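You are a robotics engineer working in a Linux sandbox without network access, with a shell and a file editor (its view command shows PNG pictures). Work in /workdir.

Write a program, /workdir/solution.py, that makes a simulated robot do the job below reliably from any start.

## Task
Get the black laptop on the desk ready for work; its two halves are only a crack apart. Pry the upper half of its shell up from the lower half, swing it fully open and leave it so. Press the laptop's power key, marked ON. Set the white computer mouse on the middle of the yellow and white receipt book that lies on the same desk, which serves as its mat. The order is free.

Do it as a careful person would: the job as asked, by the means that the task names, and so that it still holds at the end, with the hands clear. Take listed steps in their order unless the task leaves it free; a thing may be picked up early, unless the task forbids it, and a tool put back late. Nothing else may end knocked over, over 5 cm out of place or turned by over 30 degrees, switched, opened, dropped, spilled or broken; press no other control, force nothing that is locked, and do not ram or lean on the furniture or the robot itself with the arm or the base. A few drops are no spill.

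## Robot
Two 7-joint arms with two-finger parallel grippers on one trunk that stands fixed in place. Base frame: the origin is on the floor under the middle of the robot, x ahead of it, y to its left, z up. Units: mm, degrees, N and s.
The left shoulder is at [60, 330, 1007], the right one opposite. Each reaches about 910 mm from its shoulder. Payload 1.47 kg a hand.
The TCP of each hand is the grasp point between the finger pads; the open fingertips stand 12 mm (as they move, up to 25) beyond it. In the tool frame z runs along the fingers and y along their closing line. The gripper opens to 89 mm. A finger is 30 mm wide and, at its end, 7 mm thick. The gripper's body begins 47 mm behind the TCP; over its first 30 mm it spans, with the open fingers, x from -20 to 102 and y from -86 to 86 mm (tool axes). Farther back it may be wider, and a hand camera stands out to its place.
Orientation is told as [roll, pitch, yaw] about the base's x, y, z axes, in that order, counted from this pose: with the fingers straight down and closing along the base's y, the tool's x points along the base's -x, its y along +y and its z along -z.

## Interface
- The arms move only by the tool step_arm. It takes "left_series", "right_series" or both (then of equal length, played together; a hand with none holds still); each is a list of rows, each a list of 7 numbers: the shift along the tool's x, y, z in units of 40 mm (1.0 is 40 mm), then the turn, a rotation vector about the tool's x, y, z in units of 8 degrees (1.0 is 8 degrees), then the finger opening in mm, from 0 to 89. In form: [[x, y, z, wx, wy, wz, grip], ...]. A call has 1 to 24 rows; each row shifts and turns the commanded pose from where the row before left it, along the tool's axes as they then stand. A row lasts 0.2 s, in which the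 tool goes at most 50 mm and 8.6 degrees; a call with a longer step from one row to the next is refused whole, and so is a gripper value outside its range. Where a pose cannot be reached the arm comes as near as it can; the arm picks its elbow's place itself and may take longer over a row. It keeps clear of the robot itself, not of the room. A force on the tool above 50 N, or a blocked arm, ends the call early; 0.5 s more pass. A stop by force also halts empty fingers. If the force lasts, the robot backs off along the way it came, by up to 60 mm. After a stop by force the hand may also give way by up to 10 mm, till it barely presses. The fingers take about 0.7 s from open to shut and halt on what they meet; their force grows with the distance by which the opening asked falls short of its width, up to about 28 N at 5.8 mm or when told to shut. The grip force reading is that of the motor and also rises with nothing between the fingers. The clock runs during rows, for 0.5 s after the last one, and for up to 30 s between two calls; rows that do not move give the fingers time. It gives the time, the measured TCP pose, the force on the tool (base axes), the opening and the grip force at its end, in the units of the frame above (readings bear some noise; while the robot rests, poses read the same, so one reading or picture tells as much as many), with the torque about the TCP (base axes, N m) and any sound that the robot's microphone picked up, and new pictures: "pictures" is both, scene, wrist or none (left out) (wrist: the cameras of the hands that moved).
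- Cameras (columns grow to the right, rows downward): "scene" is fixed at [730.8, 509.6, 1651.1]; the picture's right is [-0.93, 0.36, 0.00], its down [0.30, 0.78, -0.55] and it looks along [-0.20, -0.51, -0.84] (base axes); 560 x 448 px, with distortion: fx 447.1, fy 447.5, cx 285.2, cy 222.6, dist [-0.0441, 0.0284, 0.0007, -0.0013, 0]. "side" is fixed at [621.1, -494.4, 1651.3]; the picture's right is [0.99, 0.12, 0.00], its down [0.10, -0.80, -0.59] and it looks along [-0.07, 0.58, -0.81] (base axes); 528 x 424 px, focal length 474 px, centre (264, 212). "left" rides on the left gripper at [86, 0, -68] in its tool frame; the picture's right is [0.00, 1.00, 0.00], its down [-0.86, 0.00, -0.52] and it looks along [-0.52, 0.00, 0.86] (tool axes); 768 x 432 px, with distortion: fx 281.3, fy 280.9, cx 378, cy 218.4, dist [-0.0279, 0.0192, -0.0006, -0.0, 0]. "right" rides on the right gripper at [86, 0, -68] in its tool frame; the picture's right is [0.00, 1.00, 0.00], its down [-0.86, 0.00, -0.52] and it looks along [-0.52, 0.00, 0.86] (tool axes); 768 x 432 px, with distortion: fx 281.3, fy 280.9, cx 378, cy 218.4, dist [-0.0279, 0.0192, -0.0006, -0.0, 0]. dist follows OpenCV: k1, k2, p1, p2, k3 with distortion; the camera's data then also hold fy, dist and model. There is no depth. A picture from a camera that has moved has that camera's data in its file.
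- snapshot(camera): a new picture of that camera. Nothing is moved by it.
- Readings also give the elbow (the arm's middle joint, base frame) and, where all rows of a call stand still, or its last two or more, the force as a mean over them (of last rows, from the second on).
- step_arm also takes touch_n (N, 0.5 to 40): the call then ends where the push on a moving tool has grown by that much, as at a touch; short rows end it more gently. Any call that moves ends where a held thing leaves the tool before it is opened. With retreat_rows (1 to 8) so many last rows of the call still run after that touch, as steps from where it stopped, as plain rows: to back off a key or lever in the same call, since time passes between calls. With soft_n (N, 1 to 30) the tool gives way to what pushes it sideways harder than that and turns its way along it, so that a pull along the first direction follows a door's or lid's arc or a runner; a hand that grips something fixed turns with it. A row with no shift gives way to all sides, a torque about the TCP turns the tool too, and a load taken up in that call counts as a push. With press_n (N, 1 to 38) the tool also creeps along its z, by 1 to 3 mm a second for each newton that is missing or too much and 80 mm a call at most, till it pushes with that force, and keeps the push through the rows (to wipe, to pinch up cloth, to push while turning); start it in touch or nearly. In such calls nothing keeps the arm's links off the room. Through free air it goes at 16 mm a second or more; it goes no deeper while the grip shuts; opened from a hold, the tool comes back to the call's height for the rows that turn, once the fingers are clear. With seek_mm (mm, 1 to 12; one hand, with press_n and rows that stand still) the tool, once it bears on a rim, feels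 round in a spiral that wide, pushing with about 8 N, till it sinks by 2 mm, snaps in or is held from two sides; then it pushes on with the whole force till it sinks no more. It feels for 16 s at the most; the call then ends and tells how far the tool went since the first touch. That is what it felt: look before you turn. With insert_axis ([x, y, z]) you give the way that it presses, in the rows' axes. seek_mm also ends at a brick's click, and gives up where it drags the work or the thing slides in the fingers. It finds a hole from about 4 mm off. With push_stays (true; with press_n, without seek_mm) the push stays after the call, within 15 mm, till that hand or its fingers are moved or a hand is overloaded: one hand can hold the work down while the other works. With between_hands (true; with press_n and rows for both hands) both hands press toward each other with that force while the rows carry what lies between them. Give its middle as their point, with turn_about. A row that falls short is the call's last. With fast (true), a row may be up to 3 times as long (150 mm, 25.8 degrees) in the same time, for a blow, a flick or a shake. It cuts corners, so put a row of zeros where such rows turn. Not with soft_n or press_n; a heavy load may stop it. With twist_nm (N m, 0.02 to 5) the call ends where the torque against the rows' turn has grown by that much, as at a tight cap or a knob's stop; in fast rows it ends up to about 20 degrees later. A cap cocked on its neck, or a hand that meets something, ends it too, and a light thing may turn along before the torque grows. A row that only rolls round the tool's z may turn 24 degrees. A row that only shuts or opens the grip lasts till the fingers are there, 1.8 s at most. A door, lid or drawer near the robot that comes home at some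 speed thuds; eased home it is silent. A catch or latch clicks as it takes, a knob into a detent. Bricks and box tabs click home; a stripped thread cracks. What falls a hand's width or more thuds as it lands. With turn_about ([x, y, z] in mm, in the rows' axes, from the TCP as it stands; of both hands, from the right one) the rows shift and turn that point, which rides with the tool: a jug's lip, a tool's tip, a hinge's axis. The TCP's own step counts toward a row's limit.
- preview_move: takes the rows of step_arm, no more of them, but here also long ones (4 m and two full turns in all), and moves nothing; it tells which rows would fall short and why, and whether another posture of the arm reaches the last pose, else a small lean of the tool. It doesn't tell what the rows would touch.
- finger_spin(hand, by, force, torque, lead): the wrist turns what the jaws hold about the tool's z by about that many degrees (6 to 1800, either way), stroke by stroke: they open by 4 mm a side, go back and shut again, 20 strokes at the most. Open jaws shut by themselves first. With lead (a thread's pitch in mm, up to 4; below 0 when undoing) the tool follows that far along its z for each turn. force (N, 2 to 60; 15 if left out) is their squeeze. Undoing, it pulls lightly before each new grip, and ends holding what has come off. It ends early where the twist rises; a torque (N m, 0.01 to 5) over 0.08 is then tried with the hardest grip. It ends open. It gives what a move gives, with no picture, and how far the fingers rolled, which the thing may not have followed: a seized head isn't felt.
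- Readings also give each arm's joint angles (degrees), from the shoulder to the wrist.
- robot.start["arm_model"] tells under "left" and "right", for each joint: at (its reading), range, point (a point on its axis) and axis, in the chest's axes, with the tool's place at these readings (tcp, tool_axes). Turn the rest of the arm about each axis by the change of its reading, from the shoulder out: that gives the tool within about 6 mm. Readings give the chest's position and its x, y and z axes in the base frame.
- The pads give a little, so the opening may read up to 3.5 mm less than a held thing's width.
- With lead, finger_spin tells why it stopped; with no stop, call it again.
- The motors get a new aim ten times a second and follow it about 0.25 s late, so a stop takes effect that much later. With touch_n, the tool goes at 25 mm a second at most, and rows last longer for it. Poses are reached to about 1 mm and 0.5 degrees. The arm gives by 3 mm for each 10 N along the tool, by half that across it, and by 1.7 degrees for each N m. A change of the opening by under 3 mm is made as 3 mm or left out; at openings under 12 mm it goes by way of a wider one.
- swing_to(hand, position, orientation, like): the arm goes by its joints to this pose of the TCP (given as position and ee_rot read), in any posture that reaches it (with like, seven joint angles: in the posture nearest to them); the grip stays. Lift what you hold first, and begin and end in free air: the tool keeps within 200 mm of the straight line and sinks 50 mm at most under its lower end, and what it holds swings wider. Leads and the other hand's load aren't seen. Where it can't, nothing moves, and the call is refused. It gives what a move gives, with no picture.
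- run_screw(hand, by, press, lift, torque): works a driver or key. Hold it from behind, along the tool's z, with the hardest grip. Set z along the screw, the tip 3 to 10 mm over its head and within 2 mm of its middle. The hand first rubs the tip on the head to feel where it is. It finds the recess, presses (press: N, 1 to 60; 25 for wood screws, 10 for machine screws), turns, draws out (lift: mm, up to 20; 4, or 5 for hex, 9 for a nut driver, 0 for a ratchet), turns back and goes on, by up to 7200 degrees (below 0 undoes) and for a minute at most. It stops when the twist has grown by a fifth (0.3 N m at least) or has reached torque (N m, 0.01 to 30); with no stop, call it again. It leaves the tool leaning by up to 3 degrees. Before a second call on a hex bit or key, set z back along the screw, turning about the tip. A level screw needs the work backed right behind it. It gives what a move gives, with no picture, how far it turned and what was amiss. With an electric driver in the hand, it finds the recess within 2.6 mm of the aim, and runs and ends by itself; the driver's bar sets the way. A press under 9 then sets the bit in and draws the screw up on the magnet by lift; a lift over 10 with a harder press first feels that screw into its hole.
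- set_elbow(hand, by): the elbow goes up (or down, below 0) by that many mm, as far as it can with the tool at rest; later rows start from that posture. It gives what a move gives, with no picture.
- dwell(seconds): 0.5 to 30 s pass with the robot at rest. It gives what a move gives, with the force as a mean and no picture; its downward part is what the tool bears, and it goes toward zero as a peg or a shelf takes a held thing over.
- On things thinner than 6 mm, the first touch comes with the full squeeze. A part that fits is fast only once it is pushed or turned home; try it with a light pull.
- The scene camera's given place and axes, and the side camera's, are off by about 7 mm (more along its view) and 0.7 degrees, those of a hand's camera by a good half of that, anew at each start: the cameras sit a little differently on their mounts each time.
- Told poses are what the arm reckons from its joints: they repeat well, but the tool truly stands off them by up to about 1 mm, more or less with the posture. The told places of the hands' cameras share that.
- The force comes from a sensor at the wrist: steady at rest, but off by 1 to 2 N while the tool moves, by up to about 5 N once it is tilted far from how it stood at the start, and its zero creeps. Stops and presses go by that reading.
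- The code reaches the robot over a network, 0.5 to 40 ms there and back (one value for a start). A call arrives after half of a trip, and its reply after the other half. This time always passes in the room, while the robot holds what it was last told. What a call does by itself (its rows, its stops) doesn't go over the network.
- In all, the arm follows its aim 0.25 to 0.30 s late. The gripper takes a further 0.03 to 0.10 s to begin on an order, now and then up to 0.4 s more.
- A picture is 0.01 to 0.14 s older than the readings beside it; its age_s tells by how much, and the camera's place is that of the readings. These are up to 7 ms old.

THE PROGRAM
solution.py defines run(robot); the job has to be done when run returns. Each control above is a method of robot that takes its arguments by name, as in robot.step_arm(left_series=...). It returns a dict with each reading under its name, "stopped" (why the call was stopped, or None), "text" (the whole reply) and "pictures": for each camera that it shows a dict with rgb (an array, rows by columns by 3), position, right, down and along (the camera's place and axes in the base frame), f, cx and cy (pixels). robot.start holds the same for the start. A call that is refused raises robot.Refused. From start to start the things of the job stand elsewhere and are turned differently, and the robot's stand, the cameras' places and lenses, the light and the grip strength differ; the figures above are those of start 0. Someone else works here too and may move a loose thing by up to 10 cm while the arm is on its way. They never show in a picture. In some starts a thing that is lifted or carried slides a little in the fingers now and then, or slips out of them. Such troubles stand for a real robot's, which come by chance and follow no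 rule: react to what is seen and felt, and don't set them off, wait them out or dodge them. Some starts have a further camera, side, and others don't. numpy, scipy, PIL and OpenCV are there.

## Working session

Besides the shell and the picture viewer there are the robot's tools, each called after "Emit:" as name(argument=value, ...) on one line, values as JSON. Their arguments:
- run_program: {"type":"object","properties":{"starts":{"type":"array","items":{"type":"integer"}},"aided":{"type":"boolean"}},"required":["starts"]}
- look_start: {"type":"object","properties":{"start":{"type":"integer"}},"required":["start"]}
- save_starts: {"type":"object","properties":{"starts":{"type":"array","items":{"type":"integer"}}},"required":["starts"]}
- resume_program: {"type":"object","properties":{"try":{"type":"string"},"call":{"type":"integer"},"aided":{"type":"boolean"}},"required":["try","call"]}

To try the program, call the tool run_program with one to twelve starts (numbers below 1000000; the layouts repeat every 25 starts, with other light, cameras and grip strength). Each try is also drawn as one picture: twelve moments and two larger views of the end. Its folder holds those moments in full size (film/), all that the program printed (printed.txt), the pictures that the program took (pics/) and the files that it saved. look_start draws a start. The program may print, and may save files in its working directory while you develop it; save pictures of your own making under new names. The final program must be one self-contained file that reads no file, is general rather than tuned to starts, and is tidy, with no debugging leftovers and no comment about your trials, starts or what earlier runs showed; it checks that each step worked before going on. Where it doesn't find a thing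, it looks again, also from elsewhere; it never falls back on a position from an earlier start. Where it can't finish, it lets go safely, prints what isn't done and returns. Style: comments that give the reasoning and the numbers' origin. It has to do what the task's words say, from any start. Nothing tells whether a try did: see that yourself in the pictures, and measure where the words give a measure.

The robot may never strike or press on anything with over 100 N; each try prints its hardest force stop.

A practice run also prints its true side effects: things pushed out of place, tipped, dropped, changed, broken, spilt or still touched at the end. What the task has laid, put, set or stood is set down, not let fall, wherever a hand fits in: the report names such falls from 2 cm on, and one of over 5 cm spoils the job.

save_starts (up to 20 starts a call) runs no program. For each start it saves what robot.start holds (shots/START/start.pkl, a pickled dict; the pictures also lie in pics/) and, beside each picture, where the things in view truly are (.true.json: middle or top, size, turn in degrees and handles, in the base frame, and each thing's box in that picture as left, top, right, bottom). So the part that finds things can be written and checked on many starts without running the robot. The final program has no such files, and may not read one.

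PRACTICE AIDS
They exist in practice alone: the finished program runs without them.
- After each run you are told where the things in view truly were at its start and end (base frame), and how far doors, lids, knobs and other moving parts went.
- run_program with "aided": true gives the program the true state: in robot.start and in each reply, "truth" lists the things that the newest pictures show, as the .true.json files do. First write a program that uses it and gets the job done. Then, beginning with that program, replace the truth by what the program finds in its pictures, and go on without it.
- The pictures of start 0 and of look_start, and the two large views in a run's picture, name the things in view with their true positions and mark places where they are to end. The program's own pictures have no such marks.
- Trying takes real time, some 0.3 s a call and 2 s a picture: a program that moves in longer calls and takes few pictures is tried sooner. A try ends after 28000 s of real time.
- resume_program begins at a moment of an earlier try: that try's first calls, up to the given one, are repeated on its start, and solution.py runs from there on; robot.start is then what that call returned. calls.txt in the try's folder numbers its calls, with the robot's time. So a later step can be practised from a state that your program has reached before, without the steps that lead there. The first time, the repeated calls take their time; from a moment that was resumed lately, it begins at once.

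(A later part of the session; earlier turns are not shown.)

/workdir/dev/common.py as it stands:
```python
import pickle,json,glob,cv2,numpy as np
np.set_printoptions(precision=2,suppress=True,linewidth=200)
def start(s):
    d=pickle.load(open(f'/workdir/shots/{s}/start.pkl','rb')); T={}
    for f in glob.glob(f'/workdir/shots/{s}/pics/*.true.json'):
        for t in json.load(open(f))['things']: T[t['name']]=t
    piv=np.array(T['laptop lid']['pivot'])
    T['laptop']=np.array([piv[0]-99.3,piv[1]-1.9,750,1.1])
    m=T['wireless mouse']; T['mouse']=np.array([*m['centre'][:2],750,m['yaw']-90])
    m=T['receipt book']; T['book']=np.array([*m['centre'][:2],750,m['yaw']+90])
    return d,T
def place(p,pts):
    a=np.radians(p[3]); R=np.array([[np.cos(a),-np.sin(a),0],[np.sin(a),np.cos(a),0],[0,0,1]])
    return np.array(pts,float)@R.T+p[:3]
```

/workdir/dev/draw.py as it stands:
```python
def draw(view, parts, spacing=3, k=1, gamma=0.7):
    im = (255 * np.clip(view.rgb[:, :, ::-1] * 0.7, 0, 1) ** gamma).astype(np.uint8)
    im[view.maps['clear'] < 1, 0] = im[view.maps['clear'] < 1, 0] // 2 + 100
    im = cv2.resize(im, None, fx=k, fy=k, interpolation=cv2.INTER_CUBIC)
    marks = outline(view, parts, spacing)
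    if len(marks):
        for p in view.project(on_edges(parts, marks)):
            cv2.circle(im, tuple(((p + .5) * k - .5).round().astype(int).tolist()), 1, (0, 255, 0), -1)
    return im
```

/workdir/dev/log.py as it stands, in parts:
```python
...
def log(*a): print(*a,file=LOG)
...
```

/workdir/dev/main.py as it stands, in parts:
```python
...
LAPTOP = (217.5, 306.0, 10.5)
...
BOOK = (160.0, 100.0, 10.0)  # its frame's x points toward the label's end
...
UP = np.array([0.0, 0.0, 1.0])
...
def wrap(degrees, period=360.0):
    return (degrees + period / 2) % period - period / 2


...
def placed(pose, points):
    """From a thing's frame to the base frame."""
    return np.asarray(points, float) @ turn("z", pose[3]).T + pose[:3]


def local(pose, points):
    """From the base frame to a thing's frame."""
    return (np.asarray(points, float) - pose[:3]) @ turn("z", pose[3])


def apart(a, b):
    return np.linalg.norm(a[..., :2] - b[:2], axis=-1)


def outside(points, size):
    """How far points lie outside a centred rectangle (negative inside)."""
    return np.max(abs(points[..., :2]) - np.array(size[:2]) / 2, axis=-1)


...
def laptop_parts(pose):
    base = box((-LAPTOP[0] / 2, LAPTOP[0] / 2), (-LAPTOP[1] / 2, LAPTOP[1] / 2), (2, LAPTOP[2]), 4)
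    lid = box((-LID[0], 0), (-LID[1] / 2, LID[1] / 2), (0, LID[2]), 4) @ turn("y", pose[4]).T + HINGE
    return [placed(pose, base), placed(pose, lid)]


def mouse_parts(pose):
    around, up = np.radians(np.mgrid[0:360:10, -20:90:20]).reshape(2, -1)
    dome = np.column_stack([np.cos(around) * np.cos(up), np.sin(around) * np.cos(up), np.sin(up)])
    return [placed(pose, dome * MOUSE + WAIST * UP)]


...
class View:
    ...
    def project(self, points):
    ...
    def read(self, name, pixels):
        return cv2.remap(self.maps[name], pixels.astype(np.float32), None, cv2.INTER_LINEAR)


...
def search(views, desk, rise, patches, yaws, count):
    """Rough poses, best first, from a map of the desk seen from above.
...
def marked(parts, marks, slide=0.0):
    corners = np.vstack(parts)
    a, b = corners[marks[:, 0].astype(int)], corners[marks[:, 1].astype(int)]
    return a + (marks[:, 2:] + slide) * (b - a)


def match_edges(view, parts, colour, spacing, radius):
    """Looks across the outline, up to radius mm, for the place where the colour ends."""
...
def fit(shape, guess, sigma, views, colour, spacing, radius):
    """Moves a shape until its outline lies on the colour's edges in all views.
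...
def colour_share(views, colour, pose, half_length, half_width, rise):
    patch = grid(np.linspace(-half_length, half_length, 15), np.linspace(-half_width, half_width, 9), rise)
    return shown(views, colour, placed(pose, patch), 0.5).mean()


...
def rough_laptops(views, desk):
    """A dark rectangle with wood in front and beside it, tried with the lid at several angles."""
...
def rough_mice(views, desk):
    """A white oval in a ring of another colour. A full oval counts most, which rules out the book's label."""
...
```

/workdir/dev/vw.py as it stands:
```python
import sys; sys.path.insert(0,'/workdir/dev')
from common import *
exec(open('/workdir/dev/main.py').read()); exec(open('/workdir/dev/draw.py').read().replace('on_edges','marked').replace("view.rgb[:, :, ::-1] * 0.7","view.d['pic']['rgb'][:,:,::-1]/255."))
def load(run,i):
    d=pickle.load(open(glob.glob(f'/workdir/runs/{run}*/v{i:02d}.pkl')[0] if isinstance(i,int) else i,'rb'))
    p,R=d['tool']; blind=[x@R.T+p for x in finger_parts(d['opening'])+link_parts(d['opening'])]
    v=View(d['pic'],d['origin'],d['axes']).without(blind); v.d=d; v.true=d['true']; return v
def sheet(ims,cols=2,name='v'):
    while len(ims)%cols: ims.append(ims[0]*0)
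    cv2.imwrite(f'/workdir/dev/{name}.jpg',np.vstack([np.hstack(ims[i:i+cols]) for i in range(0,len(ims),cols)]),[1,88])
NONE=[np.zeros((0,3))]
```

```bash
cd /workdir && for s in 1 2 3 4 5 6; do echo == $s; grep -E "^v|SETBACK|thud" runs/013_start$s/log.txt | grep -vE "held|ON key" | cut -c1-150; done
```

```text
== 1
v01 laptop [670.6 -13.3 747.2   0.9  10.1] err [ 1.1  0.7 -2.8 -0.2  0.1] q [0.96, 0.54, 0.48, 0.4]
v01 screen False [[79, 11, 0, 0], [27, 1, 0, 0]]
v03 laptop [671.1 -16.5 747.5   1.1   9.8] err [ 1.6 -2.6 -2.5 -0.1 -0.2] q [0.84, 0.83, 0.83, 0.63, 0.54]
v05 laptop [676.9 -11.4 749.6   3.2  95.3] err [ 1.2  0.6 -0.4 -0.2  0.3] q [0.65, 0.54, 0.47, 0.4]
v05 screen False [[0, 0, 0, 0], [0, 0, 0, 0]]
v08 laptop [676.6 -11.4 749.6   3.3  95.2] err [ 0.9  0.6 -0.4 -0.2  0.2] q [0.65, 0.54, 0.47, 0.39]
v08 screen True [[3230, 2658, 2166, 1355], [3025, 2391, 1759, 780]]
v08 book [610.  248.  749.6  -3.8] err [ 0.  -0.  -0.4  0.2] q [0.83, 0.37]
v08 mouse [ 604.7 -291.2  749.6  -81.2] err [-0.3  0.8 -0.4  0.8] q [0.86, 0.22, 0.21, 0.18, 0.07]
v09 mouse [ 604.3 -291.1  749.6  -82.2] err [-0.7  0.9 -0.4 -0.2] q [0.97]
v10 mouse [ 604.5 -290.9  749.6  -82.2] err [-0.5  1.1 -0.4 -0.2] q [0.97]
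v13 laptop [676.3 -11.6 749.6   3.1  94.6] err [ 0.6  0.4 -0.4 -0.3 -0.4] q [0.66, 0.53, 0.47, 0.42]
v13 screen True [[3225, 2639, 2167, 1371], [3011, 2396, 1753, 781]]
v13 book [609.7 247.3 749.6  -4.2] err [-0.3 -0.7 -0.4 -0.2] q [0.73, 0.34]
v13 mouse [ 605.3 -231.7  749.6  -46.5] err [-0.7  0.3 -0.4  0.5] q [0.73, 0.73, 0.22, 0.21, 0.21]
v14 mouse [ 604.2 -232.3  749.6  -46.9] err [-1.8 -0.3 -0.4  0.1] q [0.95]
v15 mouse [ 604.3 -232.1  749.6  -47.1] err [-1.7 -0.1 -0.4 -0.1] q [0.97]
v19 book [609.2 248.1 749.6  -4.7] err [-0.8  0.1 -0.4 -0.7] q [1.0, 1.0, 0.25]
v21 laptop [676.5 -11.4 749.6   3.2  94.8] err [ 0.8  0.5 -0.4 -0.2 -0.2] q [0.66, 0.54, 0.46, 0.39]
v21 screen True [[3173, 2608, 2081, 1217], [2992, 2333, 1602, 507]]
v21 book [609.6 247.3 749.6  -4. ] err [-0.4 -0.7 -0.4  0. ] q [0.61, 0.37]
v21 mouse [611.2 247.6 759.6  -7.7] err [-0.8 -0.4 -0.4  1.3] q [0.92, 0.56, 0.22, 0.22, 0.17]
== 2
v01 laptop [670.9 -13.9 749.1   1.1   9.7] err [ 1.4  0.1 -0.9 -0.1 -0.3] q [0.92, 0.59, 0.52, 0.41]
v01 screen False [[76, 5, 0, 0], [26, 3, 0, 0]]
v03 laptop [670.3 -14.7 749.8   1.    9.5] err [ 0.8 -0.8 -0.2 -0.1 -0.5] q [0.86, 0.86, 0.86, 0.85, 0.53]
v05 laptop [670.7 -12.8 750.5   1.5  94.7] err [ 1.2  0.2  0.5  0.3 -0.3] q [0.68, 0.55, 0.51, 0.39]
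v05 screen False [[0, 0, 0, 0], [0, 0, 0, 0]]
v08 laptop [670.8 -12.6 750.5   1.5  94.8] err [ 1.3  0.4  0.5  0.3 -0.2] q [0.68, 0.56, 0.54, 0.4]
v08 screen True [[3266, 2755, 2310, 1711], [2999, 2522, 2106, 1489]]
v08 book [615.6 212.7 750.4  -4.3] err [-0.4 -0.3  0.4 -0.3] q [0.84, 0.62]
v08 mouse [ 648.7 -269.7  750.5   31.9] err [ -0.3   1.3   0.5 178.9] q [0.74, 0.36, 0.22, 0.2, 0.15]
v09 mouse [ 648.1 -271.6  750.5   32.4] err [ -0.9  -0.6   0.5 179.4] q [0.95]
v10 mouse [ 648.3 -271.4  750.5   32.5] err [ -0.7  -0.4   0.5 179.5] q [0.95]
SETBACK the mouse slipped out of the fingers
v13 laptop [670.8 -13.1 750.5   1.4  94.8] err [ 1.3 -0.1  0.5  0.3 -0.2] q [0.69, 0.55, 0.47, 0.43]
v13 screen True [[3229, 2612, 2083, 1190], [2997, 2494, 2018, 1291]]
v13 book [615.4 211.8 750.4  -3. ] err [-0.6 -1.2  0.4  1. ] q [0.74, 0.62]
v13 mouse [ 600.6 -229.4  750.5  -46.9] err [ -0.4  -0.4   0.5 180.1] q [0.85, 0.31, 0.28, 0.26]
v14 mouse [ 600.9 -228.2  750.5  -46.9] err [ -0.1   0.8   0.5 180.1] q [0.84]
v15 mouse [ 600.7 -228.3  750.5  -47.1] err [ -0.3   0.7   0.5 179.9] q [0.94]
v19 book [615.6 213.3 750.4  -3.6] err [-0.4  0.3  0.4  0.4] q [0.96, 0.96, 0.11]
v20 book [615.6 213.8 750.4  -4. ] err [-0.4  0.8  0.4  0. ] q [0.93, 0.93, 0.53]
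v22 laptop [670.7 -12.8 750.5   1.5  94.9] err [ 1.2  0.2  0.5  0.3 -0.1] q [0.69, 0.56, 0.52, 0.44]
v22 screen True [[3265, 2690, 2116, 1288], [3011, 2446, 1916, 1092]]
v22 book [616.  213.5 750.5  -3.9] err [-0.   0.5  0.5  0.1] q [0.75, 0.41]
v22 mouse [611.9 215.8 760.5 -12.2] err [ -0.1   0.8   0.5 179.8] q [0.88, 0.58, 0.27, 0.23, 0.23]
== 3
v01 laptop [720.3 -63.1 747.9   0.9   9.9] err [ 0.8  0.9 -2.1 -0.2 -0.1] q [0.93, 0.56, 0.51, 0.41]
v01 screen False [[68, 15, 0, 0], [29, 1, 0, 0]]
v03 laptop [720.  -65.9 749.5   1.    9. ] err [ 0.5 -1.9 -0.5 -0.1 -1. ] q [0.81, 0.8, 0.76, 0.64, 0.57]
v05 laptop [724.6 -60.5 750.2   2.8  95.1] err [ 0.   1.5  0.2 -0.   0.1] q [0.7, 0.62, 0.47, 0.46]
v05 screen False [[0, 0, 0, 0], [0, 0, 0, 0]]
v08 laptop [724.8 -60.4 750.2   2.8  95. ] err [ 0.2  1.5  0.2 -0.1  0. ] q [0.68, 0.62, 0.47, 0.42]
v08 screen True [[2973, 2527, 2120, 1504], [3046, 2530, 2064, 1361]]
v08 book [686.8 188.5 750.2 153.4] err [ 0.8 -0.5  0.2 -0.6] q [0.94, 0.43]
v08 mouse [ 675.3 -315.3  750.2  -37.1] err [-1.7  1.7  0.2  0.9] q [0.92, 0.38, 0.34, 0.16, 0.13]
v09 mouse [ 676.1 -316.3  750.2  -38.1] err [-0.9  0.7  0.2 -0.1] q [0.98]
v10 mouse None err  q []
SETBACK the mouse is not seen
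v12 laptop [725.2 -61.3 750.2   3.   95.7] err [0.6 0.7 0.2 0.1 0.7] q [0.69, 0.6, 0.55, 0.39]
v12 screen True [[2994, 2464, 2003, 1259], [3056, 2560, 1992, 1247]]
v12 book [687.  189.  750.2 153.6] err [ 1.  -0.   0.2 -0.4] q [0.93, 0.45]
v12 mouse [ 654.9 -381.9  750.2  -29.5] err [-2.1  1.1  0.2  0.5] q [0.94, 0.24, 0.19, 0.18, 0.16]
v13 mouse [ 655.6 -382.   750.2  -30.2] err [-1.4  1.   0.2 -0.2] q [0.98]
v14 mouse [ 655.7 -382.5  750.2  -30.3] err [-1.3  0.5  0.2 -0.3] q [0.98]
v18 laptop [725.  -61.5 750.2   2.9  95.7] err [0.4 0.5 0.2 0.1 0.7] q [0.7, 0.64, 0.55, 0.4]
v18 screen True [[3014, 2516, 2026, 1335], [3072, 2520, 1991, 1252]]
v18 book [686.8 188.9 750.2 153.4] err [ 0.8 -0.1  0.2 -0.6] q [0.98, 0.42]
v18 mouse [ 630.2 -273.4  750.2  -45.1] err [-1.8  0.6  0.2  0.9] q [0.82, 0.81, 0.27, 0.22, 0.2]
v19 mouse [ 632.1 -274.6  750.2  -45.3] err [ 0.1 -0.6  0.2  0.7] q [0.87]
v20 mouse [ 632.5 -274.7  750.2  -44.9] err [ 0.5 -0.7  0.2  1.1] q [0.79]
v24 book [685.3 189.1 750.2 152.9] err [-0.7  0.1  0.2 -1.1] q [0.68, 0.68, 0.31]
v26 laptop [724.9 -61.3 750.2   2.9  95.6] err [0.3 0.6 0.2 0.1 0.6] q [0.69, 0.64, 0.54, 0.41]
v26 screen True [[2985, 2491, 1984, 1284], [3046, 2499, 1934, 1209]]
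v26 book [686.7 188.7 750.2 153.3] err [ 0.7 -0.3  0.2 -0.7] q [0.87]
v26 mouse [686.3 189.9 760.2 -14.2] err [-0.7 -0.1  0.2 -0.2] q [0.93, 0.62, 0.53, 0.25, 0.25]
== 4
v01 laptop [721.3 -12.8 746.1   1.1  10. ] err [ 1.8  1.2 -3.9 -0.   0. ] q [0.97, 0.57, 0.57, 0.42]
v01 screen False [[76, 10, 0, 0], [32, 2, 0, 0]]
v03 laptop [720.7 -14.7 749.2   1.    9.5] err [ 1.1 -0.8 -0.8 -0.1 -0.5] q [0.86, 0.86, 0.86, 0.59, 0.58]
v05 laptop [727.6  -8.6 750.6   3.9  96. ] err [-0.2  2.3  0.6 -0.1  1. ] q [0.68, 0.66, 0.55, 0.45]
v05 screen False [[0, 0, 0, 0], [0, 0, 0, 0]]
v08 laptop [727.5  -8.8 750.6   4.1  95.6] err [-0.2  2.1  0.6  0.   0.6] q [0.7, 0.66, 0.54, 0.45]
v08 screen True [[3144, 2632, 2179, 1501], [3018, 2281, 1514, 420]]
v08 book [708.1 236.2 750.6  89.7] err [-1.9  1.2  0.6 -0.3] q [0.87, 0.25]
v08 mouse [ 688.5 -263.4  750.6   59.1] err [-2.5  0.6  0.6  1.1] q [0.44, 0.19, 0.18, 0.13, 0.1]
SETBACK the mouse is not seen
v10 laptop [727.5  -9.8 750.6   4.   96.1] err [-0.2  1.2  0.6 -0.   1.1] q [0.71, 0.64, 0.53, 0.44]
v10 screen True [[3151, 2567, 2014, 1143], [2928, 2056, 1095, 201]]
v10 book [707.9 236.7 750.6  89.8] err [-2.1  1.7  0.6 -0.2] q [0.83, 0.65]
v10 mouse [ 691.7 -264.2  750.6   57.7] err [ 0.7 -0.2  0.6 -0.3] q [0.62, 0.47, 0.24, 0.21, 0.18]
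v11 mouse [ 690.3 -264.8  750.6   57.5] err [-0.7 -0.8  0.6 -0.5] q [0.97]
v12 mouse None err  q []
SETBACK the mouse is not seen
v14 laptop [727.7  -9.4 750.6   3.9  95.4] err [-0.   1.6  0.6 -0.1  0.4] q [0.68, 0.5, 0.45, 0.45]
v14 screen True [[3129, 2594, 2134, 1450], [3020, 2257, 1460, 419]]
v14 book [708.6 234.3 750.6  89.6] err [-1.4 -0.7  0.6 -0.4] q [0.91, 0.19]
v14 mouse [ 659.3 -334.5  750.6   58.9] err [ 1.3 -0.5  0.6  1.9] q [0.65, 0.23, 0.17, 0.16, 0.15]
v15 mouse [ 657.9 -334.8  750.6   56.9] err [-0.1 -0.8  0.6 -0.1] q [1.0]
v16 mouse [ 657.7 -334.9  750.6   56.7] err [-0.3 -0.9  0.6 -0.3] q [0.98]
v19 laptop [728.1  -9.1 750.6   4.   95.6] err [0.3 1.8 0.6 0.  0.6] q [0.67, 0.49, 0.48, 0.45]
v19 screen True [[3143, 2587, 2084, 1245], [3004, 2178, 1199, 206]]
v19 book [708.8 235.  750.6  89.9] err [-1.2  0.   0.6 -0.1] q [0.89, 0.24]
v19 mouse [ 648.2 -230.9  750.6  -42.4] err [  0.2   0.1   0.6 181.6] q [0.9, 0.81, 0.31, 0.21, 0.15]
v20 mouse [ 648.8 -229.7  750.6  -43.2] err [  0.8   1.3   0.6 180.8] q [0.97]
v21 mouse [ 649.1 -230.   750.6  -43.3] err [  1.1   1.    0.6 180.7] q [0.97]
v25 book [709.5 234.2 750.6  90. ] err [-0.5 -0.8  0.6 -0. ] q [0.87, 0.87, 0.48]
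v27 laptop [727.7  -9.  750.6   4.   95.4] err [-0.   2.   0.6  0.   0.4] q [0.68, 0.52, 0.48, 0.44]
v27 screen True [[3149, 2624, 2163, 1449], [3010, 2246, 1440, 397]]
v27 book [708.3 234.4 750.6  89.8] err [-1.7 -0.6  0.6 -0.2] q [0.8]
v27 mouse [707.9 234.6 760.6  -4.5] err [ -1.1  -0.4   0.6 183.5] q [1.02, 1.01, 0.23, 0.19, 0.19]
== 5
v01 laptop [721.4 -12.  745.    0.9  10. ] err [ 1.9  1.9 -5.  -0.2  0. ] q [0.85, 0.56, 0.54, 0.46]
v01 screen False [[69, 8, 0, 0], [15, 0, 0, 0]]
v03 laptop [718.2 -14.8 751.    1.2   8.7] err [-1.4 -0.8  1.   0.  -1.3] q [0.63, 0.62, 0.61, 0.5, 0.42]
v05 laptop [719.9 -11.4 750.4   1.3  95.5] err [0.4 1.6 0.4 0.1 0.5] q [0.7, 0.67, 0.56, 0.54]
v05 screen False [[0, 0, 0, 0], [0, 0, 0, 0]]
v08 laptop [719.9 -11.4 750.4   1.3  95.5] err [0.4 1.6 0.4 0.2 0.5] q [0.71, 0.67, 0.57, 0.49]
v08 screen True [[3025, 2573, 2203, 1692], [3100, 2453, 1745, 794]]
v08 book [709.3 237.2 750.4  89.5] err [-0.7  2.2  0.4 -0.5] q [0.96, 0.44]
v08 mouse [ 658.8 -261.3  750.4   74.9] err [ -1.2   3.7   0.4 176.9] q [0.62, 0.28, 0.19, 0.18, 0.1]
v09 mouse [ 659.9 -265.8  750.4   77.5] err [ -0.1  -0.8   0.4 179.5] q [0.95]
v10 mouse [ 660.  -265.7  750.4   77.3] err [ -0.   -0.7   0.4 179.3] q [0.95]
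v13 laptop [719.8 -11.4 750.4   1.2   1.6] err [  0.3   1.6   0.4   0.1 -93.4] q [0.75, 0.71, 0.56, 0.51]
v13 screen True [[1995, 666, 2, 0], [2296, 626, 0, 0]]
v15 laptop [717.7  26.  750.4   0.4   0. ] err [ -1.9  39.    0.4  -0.8 -95. ] q [0.39, 0.39, 0.35, 0.33, 0.29]
SETBACK the laptop is not seen
v17 laptop [719.8 -12.7 750.4   1.3  96.4] err [0.3 0.3 0.4 0.1 1.4] q [0.63, 0.54, 0.48, 0.36]
v17 screen True [[3034, 2518, 2097, 1424], [3073, 2316, 1576, 551]]
v17 book [709.8 237.4 750.4  89.4] err [-0.2  2.4  0.4 -0.6] q [0.92, 0.69]
v17 mouse [ 639.3 -225.2  750.4  -39.9] err [0.3 1.8 0.4 4.1] q [0.64, 0.64, 0.33, 0.27, 0.22]
v18 mouse [ 638.5 -227.   750.4  -43.7] err [-0.5  0.   0.4  0.3] q [0.95]
v19 mouse None err  q []
SETBACK the mouse is not seen
v21 laptop [720.2 -11.  750.4   1.2  95.2] err [0.7 2.  0.4 0.1 0.2] q [0.7, 0.54, 0.47, 0.47]
v21 screen True [[3010, 2560, 2171, 1660], [3114, 2412, 1694, 678]]
v21 book [709.7 236.8 750.4  89.6] err [-0.3  1.8  0.4 -0.4] q [0.95, 0.45]
v21 mouse [ 674.7 -300.8  750.4  -39.7] err [-0.3  2.2  0.4  1.3] q [0.72, 0.24, 0.24, 0.19, 0.14]
v22 mouse [ 674.6 -303.2  750.4  -40.6] err [-0.4 -0.2  0.4  0.4] q [0.98]
v23 mouse [ 674.4 -303.3  750.4  -40.8] err [-0.6 -0.3  0.4  0.2] q [0.98]
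v26 laptop [720.4 -11.3 750.4   1.2  95.1] err [0.8 1.7 0.4 0.1 0.1] q [0.72, 0.53, 0.49, 0.43]
v26 screen True [[3022, 2569, 2182, 1647], [3098, 2404, 1683, 661]]
v26 book [709.5 236.6 750.4  89.6] err [-0.5  1.6  0.4 -0.4] q [0.92, 0.45]
v26 mouse [ 648.9 -226.2  750.4  -42.1] err [-0.1  1.8  0.4  0.9] q [0.85, 0.83, 0.21, 0.19, 0.13]
v27 mouse [ 648.3 -227.9  750.4  -43.5] err [-0.7  0.1  0.4 -0.5] q [0.95]
v28 mouse [ 648.2 -228.   750.4  -43.3] err [-0.8 -0.   0.4 -0.3] q [0.97]
v32 book [710.1 233.5 750.4  89.6] err [ 0.1 -1.5  0.4 -0.4] q [0.92, 0.92, 0.57]
v33 book [709.8 233.5 750.4  89.6] err [-0.2 -1.5  0.4 -0.4] q [0.93, 0.93, 0.55]
v35 laptop [720.4 -11.4 750.4   1.3  95.3] err [0.9 1.6 0.4 0.1 0.3] q [0.67, 0.54, 0.51, 0.49]
v35 screen True [[2999, 2525, 2136, 1604], [3042, 2343, 1618, 575]]
v35 book [710.1 236.7 750.4  89.5] err [ 0.1  1.7  0.4 -0.5] q [0.78]
v35 mouse [710.7 234.7 760.4  -7.3] err [-0.3  0.7  0.4  1.7] q [1.14, 1.09, 0.22, 0.22, 0.22]
== 6
v01 laptop [671.6 -15.1 748.1   0.9  10.1] err [ 2.1 -1.2 -1.9 -0.2  0.1] q [0.95, 0.56, 0.5, 0.44]
v01 screen False [[85, 11, 0, 0], [28, 4, 0, 0]]
v03 laptop [671.2 -16.2 749.    0.9  10.3] err [ 1.7 -2.2 -1.  -0.2  0.3] q [0.84, 0.84, 0.67, 0.66, 0.52]
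v05 laptop [677.1 -12.4 750.8   3.3  93.2] err [ 1.4 -0.4  0.8 -0.2 -1.8] q [0.67, 0.53, 0.53, 0.41]
v05 screen False [[0, 0, 0, 0], [0, 0, 0, 0]]
v08 laptop [677.1 -12.3 750.8   3.3  93.6] err [ 1.4 -0.3  0.8 -0.1 -1.4] q [0.67, 0.55, 0.54, 0.39]
v08 screen True [[3203, 2684, 2259, 1673], [3046, 2540, 2043, 1353]]
v08 book [659.2 233.  750.8  89.8] err [-0.8 -2.   0.8 -0.2] q [0.94, 0.69]
v08 mouse [ 636.4 -275.   750.8   -0.6] err [ -0.6  -1.    0.8 179.4] q [0.75, 0.39, 0.25, 0.22, 0.15]
v09 mouse [ 637.9 -274.1  750.8    1.5] err [  0.9  -0.1   0.8 181.5] q [0.75]
v10 mouse None err  q []
SETBACK the mouse is not seen
v12 laptop [677.4 -12.7 750.8   3.3  94.5] err [ 1.8 -0.8  0.8 -0.1 -0.5] q [0.68, 0.56, 0.47, 0.47]
v12 screen True [[3207, 2625, 2148, 1371], [3092, 2502, 1919, 1094]]
v12 book [659.3 234.3 750.8  89.7] err [-0.7 -0.7  0.8 -0.3] q [0.9, 0.68]
v12 mouse [ 588.  -214.   750.8    8.5] err [  0.   -1.    0.8 182.5] q [0.69, 0.28, 0.25, 0.21, 0.2]
v13 mouse [ 587.5 -213.6  750.8    8.1] err [ -0.5  -0.6   0.8 182.1] q [0.86]
v14 mouse [ 589.  -212.5  750.8    8.3] err [  1.    0.5   0.8 182.3] q [0.67]
v18 book [659.3 233.5 750.8  90. ] err [-0.7 -1.5  0.8  0. ] q [0.93, 0.93, 0.62]
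v20 laptop [677.7 -12.7 750.8   3.2  94.9] err [ 2.1 -0.7  0.8 -0.2 -0.1] q [0.67, 0.57, 0.47, 0.39]
v20 screen True [[3187, 2631, 2149, 1319], [2998, 2403, 1754, 886]]
v20 book [659.5 234.6 750.8  89.9] err [-0.5 -0.4  0.8 -0.1] q [0.82]
v20 mouse [658.2 231.5 760.8  42. ] err [ -0.8  -2.5   0.8 181. ] q [1.28, 1.2, 0.28, 0.28, 0.24]
```

```bash
cd /workdir && grep -n -B14 -A12 "SETBACK" runs/013_start2/log.txt | cut -c1-210; python - <<'E'
exec(open('/workdir/dev/vw.py').read())
ims=[]
for i in (7,8):
    v=load('013_start4',i); ims.append(draw(v,mouse_parts(v.true['mouse']),spacing=8))
for i in (2,3):
    v=load('013_start5',i); ims.append(draw(v,laptop_parts(v.true['laptop']),spacing=8))
sheet(ims)
for r,i in (('013_start5',12),('013_start3',4),('013_start4',4),('013_start1',4),('013_start1',0),('013_start5',0)):
    vs=[load(r,i),load(r,i+1)]
    print(r,i,[(lambda f:(round(f[0][4]),round(f[1],2)))(fit(laptop_parts,g,(20,20,.05 if i else 5,5,15),vs,'dark',8,25)) for g in rough_laptops(vs,750.)])
E
```

```text
62-v08 book [615.6 212.7 750.4  -4.3] err [-0.4 -0.3  0.4 -0.3] q [0.84, 0.62]
63-v08 mouse [ 648.7 -269.7  750.5   31.9] err [ -0.3   1.3   0.5 178.9] q [0.74, 0.36, 0.22, 0.2, 0.15]
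64-       109.5 swing l  [ 449.9  430.1 1000.1] F [0.1 0.  0. ] op 88.5 q [ -1 -39 -18 162   2  18 -20]  
65-       111.8 swing r  [ 608.6 -269.5  934.2] F [-0.1  0.1  0.4] op 88.5 q [  9  17  -3 101   1  62 -26]  
66-       113.0 step_ r  [ 608.6 -269.5  934.2] F [0.1 0.1 0.3] op 67.5 q [  9  17  -2 101   1  62 -26]  
67-       114.7 step_ r  [ 648.9 -270.3  862. ] F [0.  0.5 0.8] op 67.5 q [  8  29  -2  95   1  56 -27]  
68-v09 mouse [ 648.1 -271.6  750.5   32.4] err [ -0.9  -0.6   0.5 179.4] q [0.95]
69-       116.9 step_ r  [ 648.2 -271.3  818.3] F [ 0.   0.3 -0.1] op 67.5 q [  7  33  -2  97   1  50 -28]  
70-v10 mouse [ 648.3 -271.4  750.5   32.5] err [ -0.7  -0.4   0.5 179.5] q [0.95]
71-       119.3 step_ r {'touch_n': 4} [ 648.9 -270.9  801.7] F [-0.3  0.3  0.5] op 67.5 q [  7  34  -2  97   1  48 -28]  
72-       121.9 step_ r {'touch_n': 4} [ 647.8 -271.4  775. ] F [-0.1  0.3  0.4] op 67.5 q [  7  37  -2  98   2  45 -28]  
73-       122.8 step_ r  [ 647.9 -271.3  775.3] F [0.1 0.2 0.5] op 55.7 q [  7  37  -2  98   1  45 -28]  
74-       124.3 step_ r  [ 647.9 -271.7  789.6] F [-0.1  0.2  0.8] op 49.3 q [  7  35  -2  98   1  47 -28] stopped in row 4 (right hand): the held thing left the tool; the commanded pose is now the measured one
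75-       127.8 step_ r {'touch_n': 5} [ 600.  -228.3  789.4] F [-0.2 -0.8  3.3] op 48.7 q [ 25  30 -16 109  12  43  49]  
76:SETBACK the mouse slipped out of the fingers
77-       130.1 step_ r  [ 600.  -227.9  788.5] F [-0.1  0.5  0.8] op 70.3 q [ 25  30 -16 109  12  42  49]  
78-       131.9 step_ r  [ 600.2 -228.4  858.7] F [-0.3  0.3  0.1] op 70.3 q [ 26  23 -17 107   9  52  51]  
79-       133.0 step_ r  [ 599.5 -228.4  910. ] F [0.1 0.5 0.2] op 70.3 q [ 26  19 -18 104   7  59  52]  
80-       135.1 swing r  [ 469.5 -290.  1020. ] F [-1.  0.  0.] op 70.3 q [ 10 -39  -7 169  -6  -3   0]  
81-       136.0 step_ r  [ 469.6 -289.9 1019.9] F [-1.  -0.3  0.4] op 88.8 q [ 10 -39  -7 169  -6  -3   0]  
82-       137.2 swing l  [ 470.2  289.4 1020. ] F [ 0.2 -0.1  0. ] op 88.5 q [  9 -39  -3 169   6  -3  -8]  
83-v13 laptop [670.8 -13.1 750.5   1.4  94.8] err [ 1.3 -0.1  0.5  0.3 -0.2] q [0.69, 0.55, 0.47, 0.43]
84-v13 screen True [[3229, 2612, 2083, 1190], [2997, 2494, 2018, 1291]]
85-v13 book [615.4 211.8 750.4  -3. ] err [-0.6 -1.2  0.4  1. ] q [0.74, 0.62]
86-v13 mouse [ 600.6 -229.4  750.5  -46.9] err [ -0.4  -0.4   0.5 180.1] q [0.85, 0.31, 0.28, 0.26]
87-       141.7 swing r  [ 450.  -430.9 1000. ] F [-0.7 -0.2  0.2] op 88.8 q [  0 -39 -18 161   2  18 -20]  
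88-       144.2 swing l  [ 535.5 -203.   931.3] F [0.  0.3 0.1] op 88.5 q [48 33  0 86 -2 36  3]  
013_start5 12 [(-1, np.float64(0.63)), (38, np.float64(0.57)), (67, np.float64(0.48)), (95, np.float64(0.71))]
013_start3 4 [(9, np.float64(0.62)), (31, np.float64(0.48)), (65, np.float64(0.47)), (95, np.float64(0.71))]
013_start4 4 [(11, np.float64(0.66)), (38, np.float64(0.54)), (66, np.float64(0.45)), (96, np.float64(0.68))]
013_start1 4 [(12, np.float64(0.47)), (32, np.float64(0.54)), (64, np.float64(0.39)), (95, np.float64(0.64))]
013_start1 0 [(10, np.float64(0.96)), (33, np.float64(0.54)), (60, np.float64(0.4)), (90, np.float64(0.48))]
013_start5 0 [(10, np.float64(0.85)), (39, np.float64(0.56)), (66, np.float64(0.46)), (94, np.float64(0.54))]
```

View /workdir/dev/v.jpg

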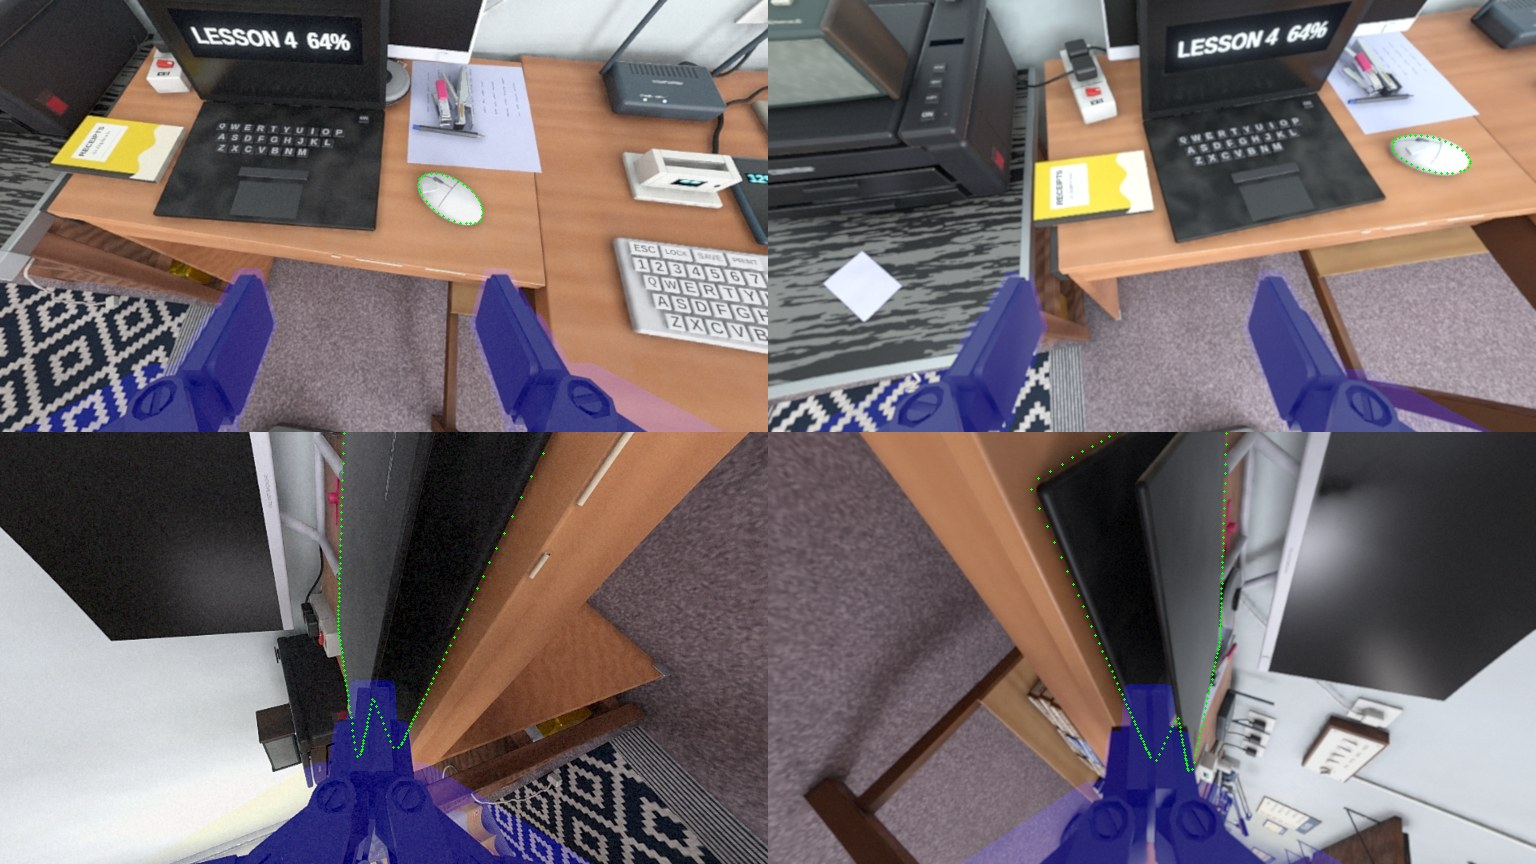

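```bash
cd /workdir && python - <<'E'
exec(open('/workdir/dev/vw.py').read())
import re
for r,i in (('013_start4',7),('013_start4',9),('013_start4',13),('013_start5',7),('013_start5',16),('012_start14',7)):
    vs=[load(r,i),load(r,i+1)]; t=vs[1].true['mouse']
    print(r,i,[(lambda f:((f[0]-t).round(1).tolist(),round(float(f[1]),2)))(fit(mouse_parts,t+[2,2,0,3],(10,10,.1,15),w,'white',4,10)) for w in (vs,vs[:1],vs[1:])])
for d in sorted(glob.glob('/workdir/runs/01[23]_*')):
    L=open(d+'/log.txt').read().split('\n'); a=[k for k,l in enumerate(L) if 'press_n' in l][0]; b=[k for k,l in enumerate(L) if l.startswith('v05')][0]
    F=[np.array(re.search(r'F \[(.*?)\]',l).group(1).split(),float) for l in L[a:b] if ' step_ r' in l]
    print(d[-11:],[round(float(-f[0]),1) for f in F[2:]])
E
```

```text
013_start4 7 [([1.5, 0.4, 0.0, 0.5], 0.63), ([1.1, 0.1, 0.0, -0.3], 0.65), ([4.8, 0.7, 0.0, 8.1], 0.58)]
013_start4 9 [([0.9, -0.6, 0.0, -1.6], 0.6), ([1.0, -0.2, 0.0, 0.1], 0.67), ([4.7, -1.5, 0.0, 8.2], 0.57)]
013_start4 13 [([1.7, -0.8, 0.0, 2.2], 0.64), ([1.5, -0.7, 0.0, 2.1], 0.72), ([3.6, 0.8, 0.0, 7.9], 0.62)]
013_start5 7 [([0.7, 2.1, -0.0, 0.3], 0.63), ([-1.3, 2.8, 0.0, -1.8], 0.72), ([0.7, 3.2, 0.0, 0.2], 0.63)]
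013_start5 16 [([0.5, 1.6, -0.0, 3.3], 0.68), ([-1.0, -0.3, 0.0, 0.9], 0.9), ([-0.7, 3.1, 0.0, 0.6], 0.75)]
012_start14 7 [([-0.6, -1.4, 0.0, 0.2], 0.55), ([-1.6, 0.1, 0.0, -0.1], 0.78), ([-0.6, 3.2, -0.0, -1.5], 0.72)]
/012_start0 [2.2, 6.3, 6.9, 7.0, 6.7, 6.5, 6.9, 7.0, 7.1, 7.0, 10.0, -2.1, -2.0, -2.2, -1.2]
012_start11 [5.0, 11.9, 12.0, 12.0, 12.3, 12.3, 12.4, 12.5, 12.5, 12.6, 12.8, 13.0, 12.7, 14.1, 15.3, 16.5, -0.4, -0.9, -0.8, -0.6]
012_start14 [2.0, 6.6, 6.9, 7.0, 7.1, 7.0, 6.8, 5.8, 7.0, 6.7, 7.0, 8.3, 10.2, -3.5, -3.5, -3.3, -2.0]
012_start21 [4.6, 8.6, 8.1, 8.8, 8.7, 8.7, 9.1, 9.3, 9.1, 9.0, 9.0, 11.9, -0.3, -0.3, -0.5, -0.4]
/013_start1 [6.9, 12.0, 12.7, 12.7, 12.6, 11.9, 12.5, 12.6, 13.0, 13.0, 13.0, 12.8, 14.0, 14.7, 15.7, 0.3, 0.1, 0.1, -0.0]
/013_start2 [6.1, 9.0, 9.5, 9.4, 9.5, 9.7, 9.4, 9.5, 9.8, 9.8, 10.3, 14.1, 1.5, 1.5, 1.1, 1.1]
/013_start3 [4.6, 9.7, 9.7, 9.7, 9.9, 9.9, 10.1, 9.9, 9.8, 10.3, 9.8, 9.7, 12.2, 11.4, 14.8, -1.3, -1.5, -1.6, -1.3]
/013_start4 [7.7, 13.7, 13.8, 13.9, 14.0, 14.1, 14.1, 14.1, 14.0, 13.7, 14.3, 14.2, 13.9, 15.0, 12.7, 17.9, 1.2, 1.1, 1.1, 1.1]
/013_start5 [2.6, 4.1, 5.1, 5.2, 5.5, 4.9, 5.3, 5.2, 5.1, 4.7, 6.2, 10.3, -0.5, -0.4, -0.9, -0.7]
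/013_start6 [6.4, 12.0, 12.0, 12.1, 12.0, 12.1, 11.4, 12.2, 12.1, 12.3, 12.4, 12.4, 12.6, 14.8, 15.7, -0.1, -0.0, -0.1, 0.2]
```

```bash
cd /workdir && python - <<'E'
exec(open('/workdir/dev/vw.py').read())
ims=[]
for r,i in (('013_start4',7),('013_start4',8),('013_start5',7),('013_start1',7)):
    v=load(r,i); t=v.true['mouse']; c=v.project(t[:3]+[0,0,12]).round().astype(int); k=4
    sl=(slice(c[1]-40,c[1]+40),slice(c[0]-48,c[0]+48))
    rgb=cv2.resize(v.d['pic']['rgb'][sl][:,:,::-1],None,fx=k,fy=k,interpolation=cv2.INTER_CUBIC)
    w=cv2.cvtColor(cv2.resize((v.maps['white'][sl]*255).astype(np.uint8),None,fx=k,fy=k,interpolation=cv2.INTER_CUBIC),cv2.COLOR_GRAY2BGR)
    f,q=fit(mouse_parts,t+[2,2,0,3],(10,10,.1,15),[v],'white',4,10)
    m=match_edges(v,mouse_parts(f),'white',4,1.5)
    for P,col in ((v.project(marked(mouse_parts(f),m[1])),(0,255,0)),(m[3][m[4]],(0,0,255))):
        for p in P: cv2.circle(w,tuple(((p-c+[48,40]+.5)*k).round().astype(int).tolist()),2,col,-1)
    ims+= [rgb,w]
sheet(ims,4)
E
```

```text
(no output)
```

View /workdir/dev/v.jpg

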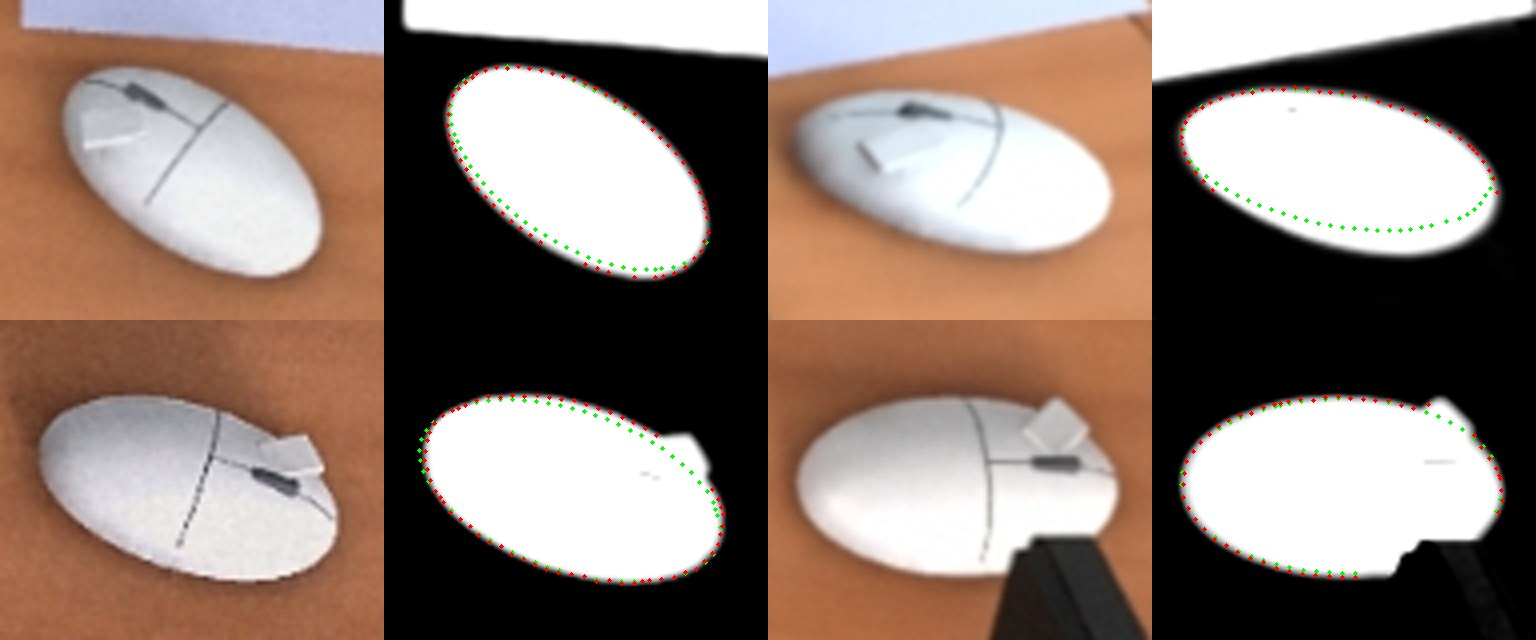

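```bash
cd /workdir && cat > dev/ev1.py <<'E'
exec(open('/workdir/dev/vw.py').read())
import re,pickle
def surveys(pat):
    for d in sorted(glob.glob(f'/workdir/runs/{pat}')):
        L=open(d+'/log.txt').read().split('\n')
        for k,l in enumerate(L):
            if re.match(r'v\d+ book',l) and k+1<len(L) and ' mouse ' in L[k+1]:
                i=int(l[1:3]); yield d.split('/')[-1],i,[load(0,f'{d}/v{j:02d}.pkl') for j in (i-1,i)]
if __name__=='__main__':
  res={}
  def dome(lo,M,W):
    def parts(pose):
        around, up = np.radians(np.mgrid[0:360:10, lo:90:20]).reshape(2, -1)
        d = np.column_stack([np.cos(around) * np.cos(up), np.sin(around) * np.cos(up), np.sin(up)])
        return [placed(pose, d * M + W * UP)]
    return parts
  shapes={'old':mouse_parts,'low':dome(-30,(50.5,28,17),8.5),'tall':dome(-30,(50.5,28,18.5),9.25)}
  for name,i,vs in surveys('01[123]_*'):
    T=vs[1].true; t=T['mouse']; onb=t[2]>755
    G=rough_mice(vs,750.)
    for sn,shape in shapes.items():
      for mode in ('both','near'):
        tq=[0];fq=[0];err=[0,0]
        for x,y,_,yaw in G:
            ob=outside(local(T['book'],np.array([x,y,0])),BOOK)<0; ol=outside(local(T['laptop'],np.array([x,y,0])),LAPTOP)<0
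            g=np.array([x,y,750+10*(ob or ol),yaw]); w=vs if mode=='both' else [min(vs,key=lambda v:np.linalg.norm(v.origin-g[:3]))]
            p,q=fit(shape,g,(10,10,.1,15),w,'white',4,10)
            if colour_share(w,'white',p,38,15,18)>0.88:
                if apart(p,t)<10:
                    if q>max(tq): err=[apart(p,t),abs(wrap(p[3]-t[3],180))]
                    tq.append(q)
                else: fq.append(q)
        res.setdefault((sn,mode,bool(onb)),[]).append((max(tq),max(fq),*err))
  for k,v in sorted(res.items()):
    v=np.array(v); print(k,len(v),'true',np.sort(v[:,0])[:5].round(2),'false',np.sort(v[:,1])[-4:].round(2),'err',v[:,2:].mean(0).round(1),v[:,2:].max(0).round(1))
E
python dev/ev1.py
```

```text
('low', 'both', False) 26 true [0.53 0.57 0.6  0.62 0.62] false [0.4  0.41 0.42 0.45] err [1.6 0.9] [2.6 2.7]
('low', 'both', True) 11 true [0.   0.   0.33 0.45 0.45] false [0.35 0.36 0.37 0.45] err [2.3 3.2] [ 9.6 22.8]
('low', 'near', False) 26 true [0.67 0.69 0.72 0.73 0.74] false [0.41 0.41 0.42 0.45] err [1.6 0.8] [2.8 2.1]
('low', 'near', True) 11 true [0.   0.   0.45 0.6  0.62] false [0.37 0.45 0.45 0.48] err [2.6 2.5] [ 9.1 21.6]
('old', 'both', False) 26 true [0.52 0.53 0.61 0.63 0.63] false [0.38 0.38 0.38 0.38] err [1.6 1.1] [2.7 3.4]
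('old', 'both', True) 11 true [0.   0.   0.3  0.46 0.48] false [0.33 0.35 0.36 0.43] err [2.3 3. ] [ 8.2 21.9]
('old', 'near', False) 26 true [0.66 0.68 0.72 0.74 0.77] false [0.37 0.38 0.38 0.38] err [1.4 0.9] [3.1 2.7]
('old', 'near', True) 11 true [0.   0.   0.   0.57 0.62] false [0.4  0.42 0.43 0.45] err [1.7 0.9] [5.3 2.5]
('tall', 'both', False) 26 true [0.57 0.61 0.62 0.63 0.63] false [0.4  0.4  0.43 0.45] err [1.8 1.1] [3.7 3.7]
('tall', 'both', True) 11 true [0.   0.   0.42 0.44 0.45] false [0.36 0.36 0.37 0.49] err [2.3 2.6] [ 8.8 17.1]
('tall', 'near', False) 26 true [0.72 0.73 0.74 0.76 0.78] false [0.4  0.43 0.44 0.45] err [1.7 0.8] [3.  1.7]
('tall', 'near', True) 11 true [0.   0.   0.   0.62 0.63] false [0.4  0.43 0.46 0.49] err [1.8 0.7] [6.1 1.4]
```

```bash
cd /workdir && python - <<'E'
__name__='x'
exec(open('/workdir/dev/ev1.py').read())
ims=[]
for name,i,vs in surveys('01[123]_*'):
    v=vs[1]; t=v.true['mouse']
    if t[2]<755: continue
    c=v.project(t[:3]+[0,0,12]).round().astype(int); k=3
    sl=(slice(c[1]-60,c[1]+60),slice(c[0]-64,c[0]+64))
    ims.append(cv2.resize(v.d['pic']['rgb'][sl][:,:,::-1],None,fx=k,fy=k,interpolation=cv2.INTER_CUBIC))
sheet(ims,4)
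E
```

```text
(no output)
```

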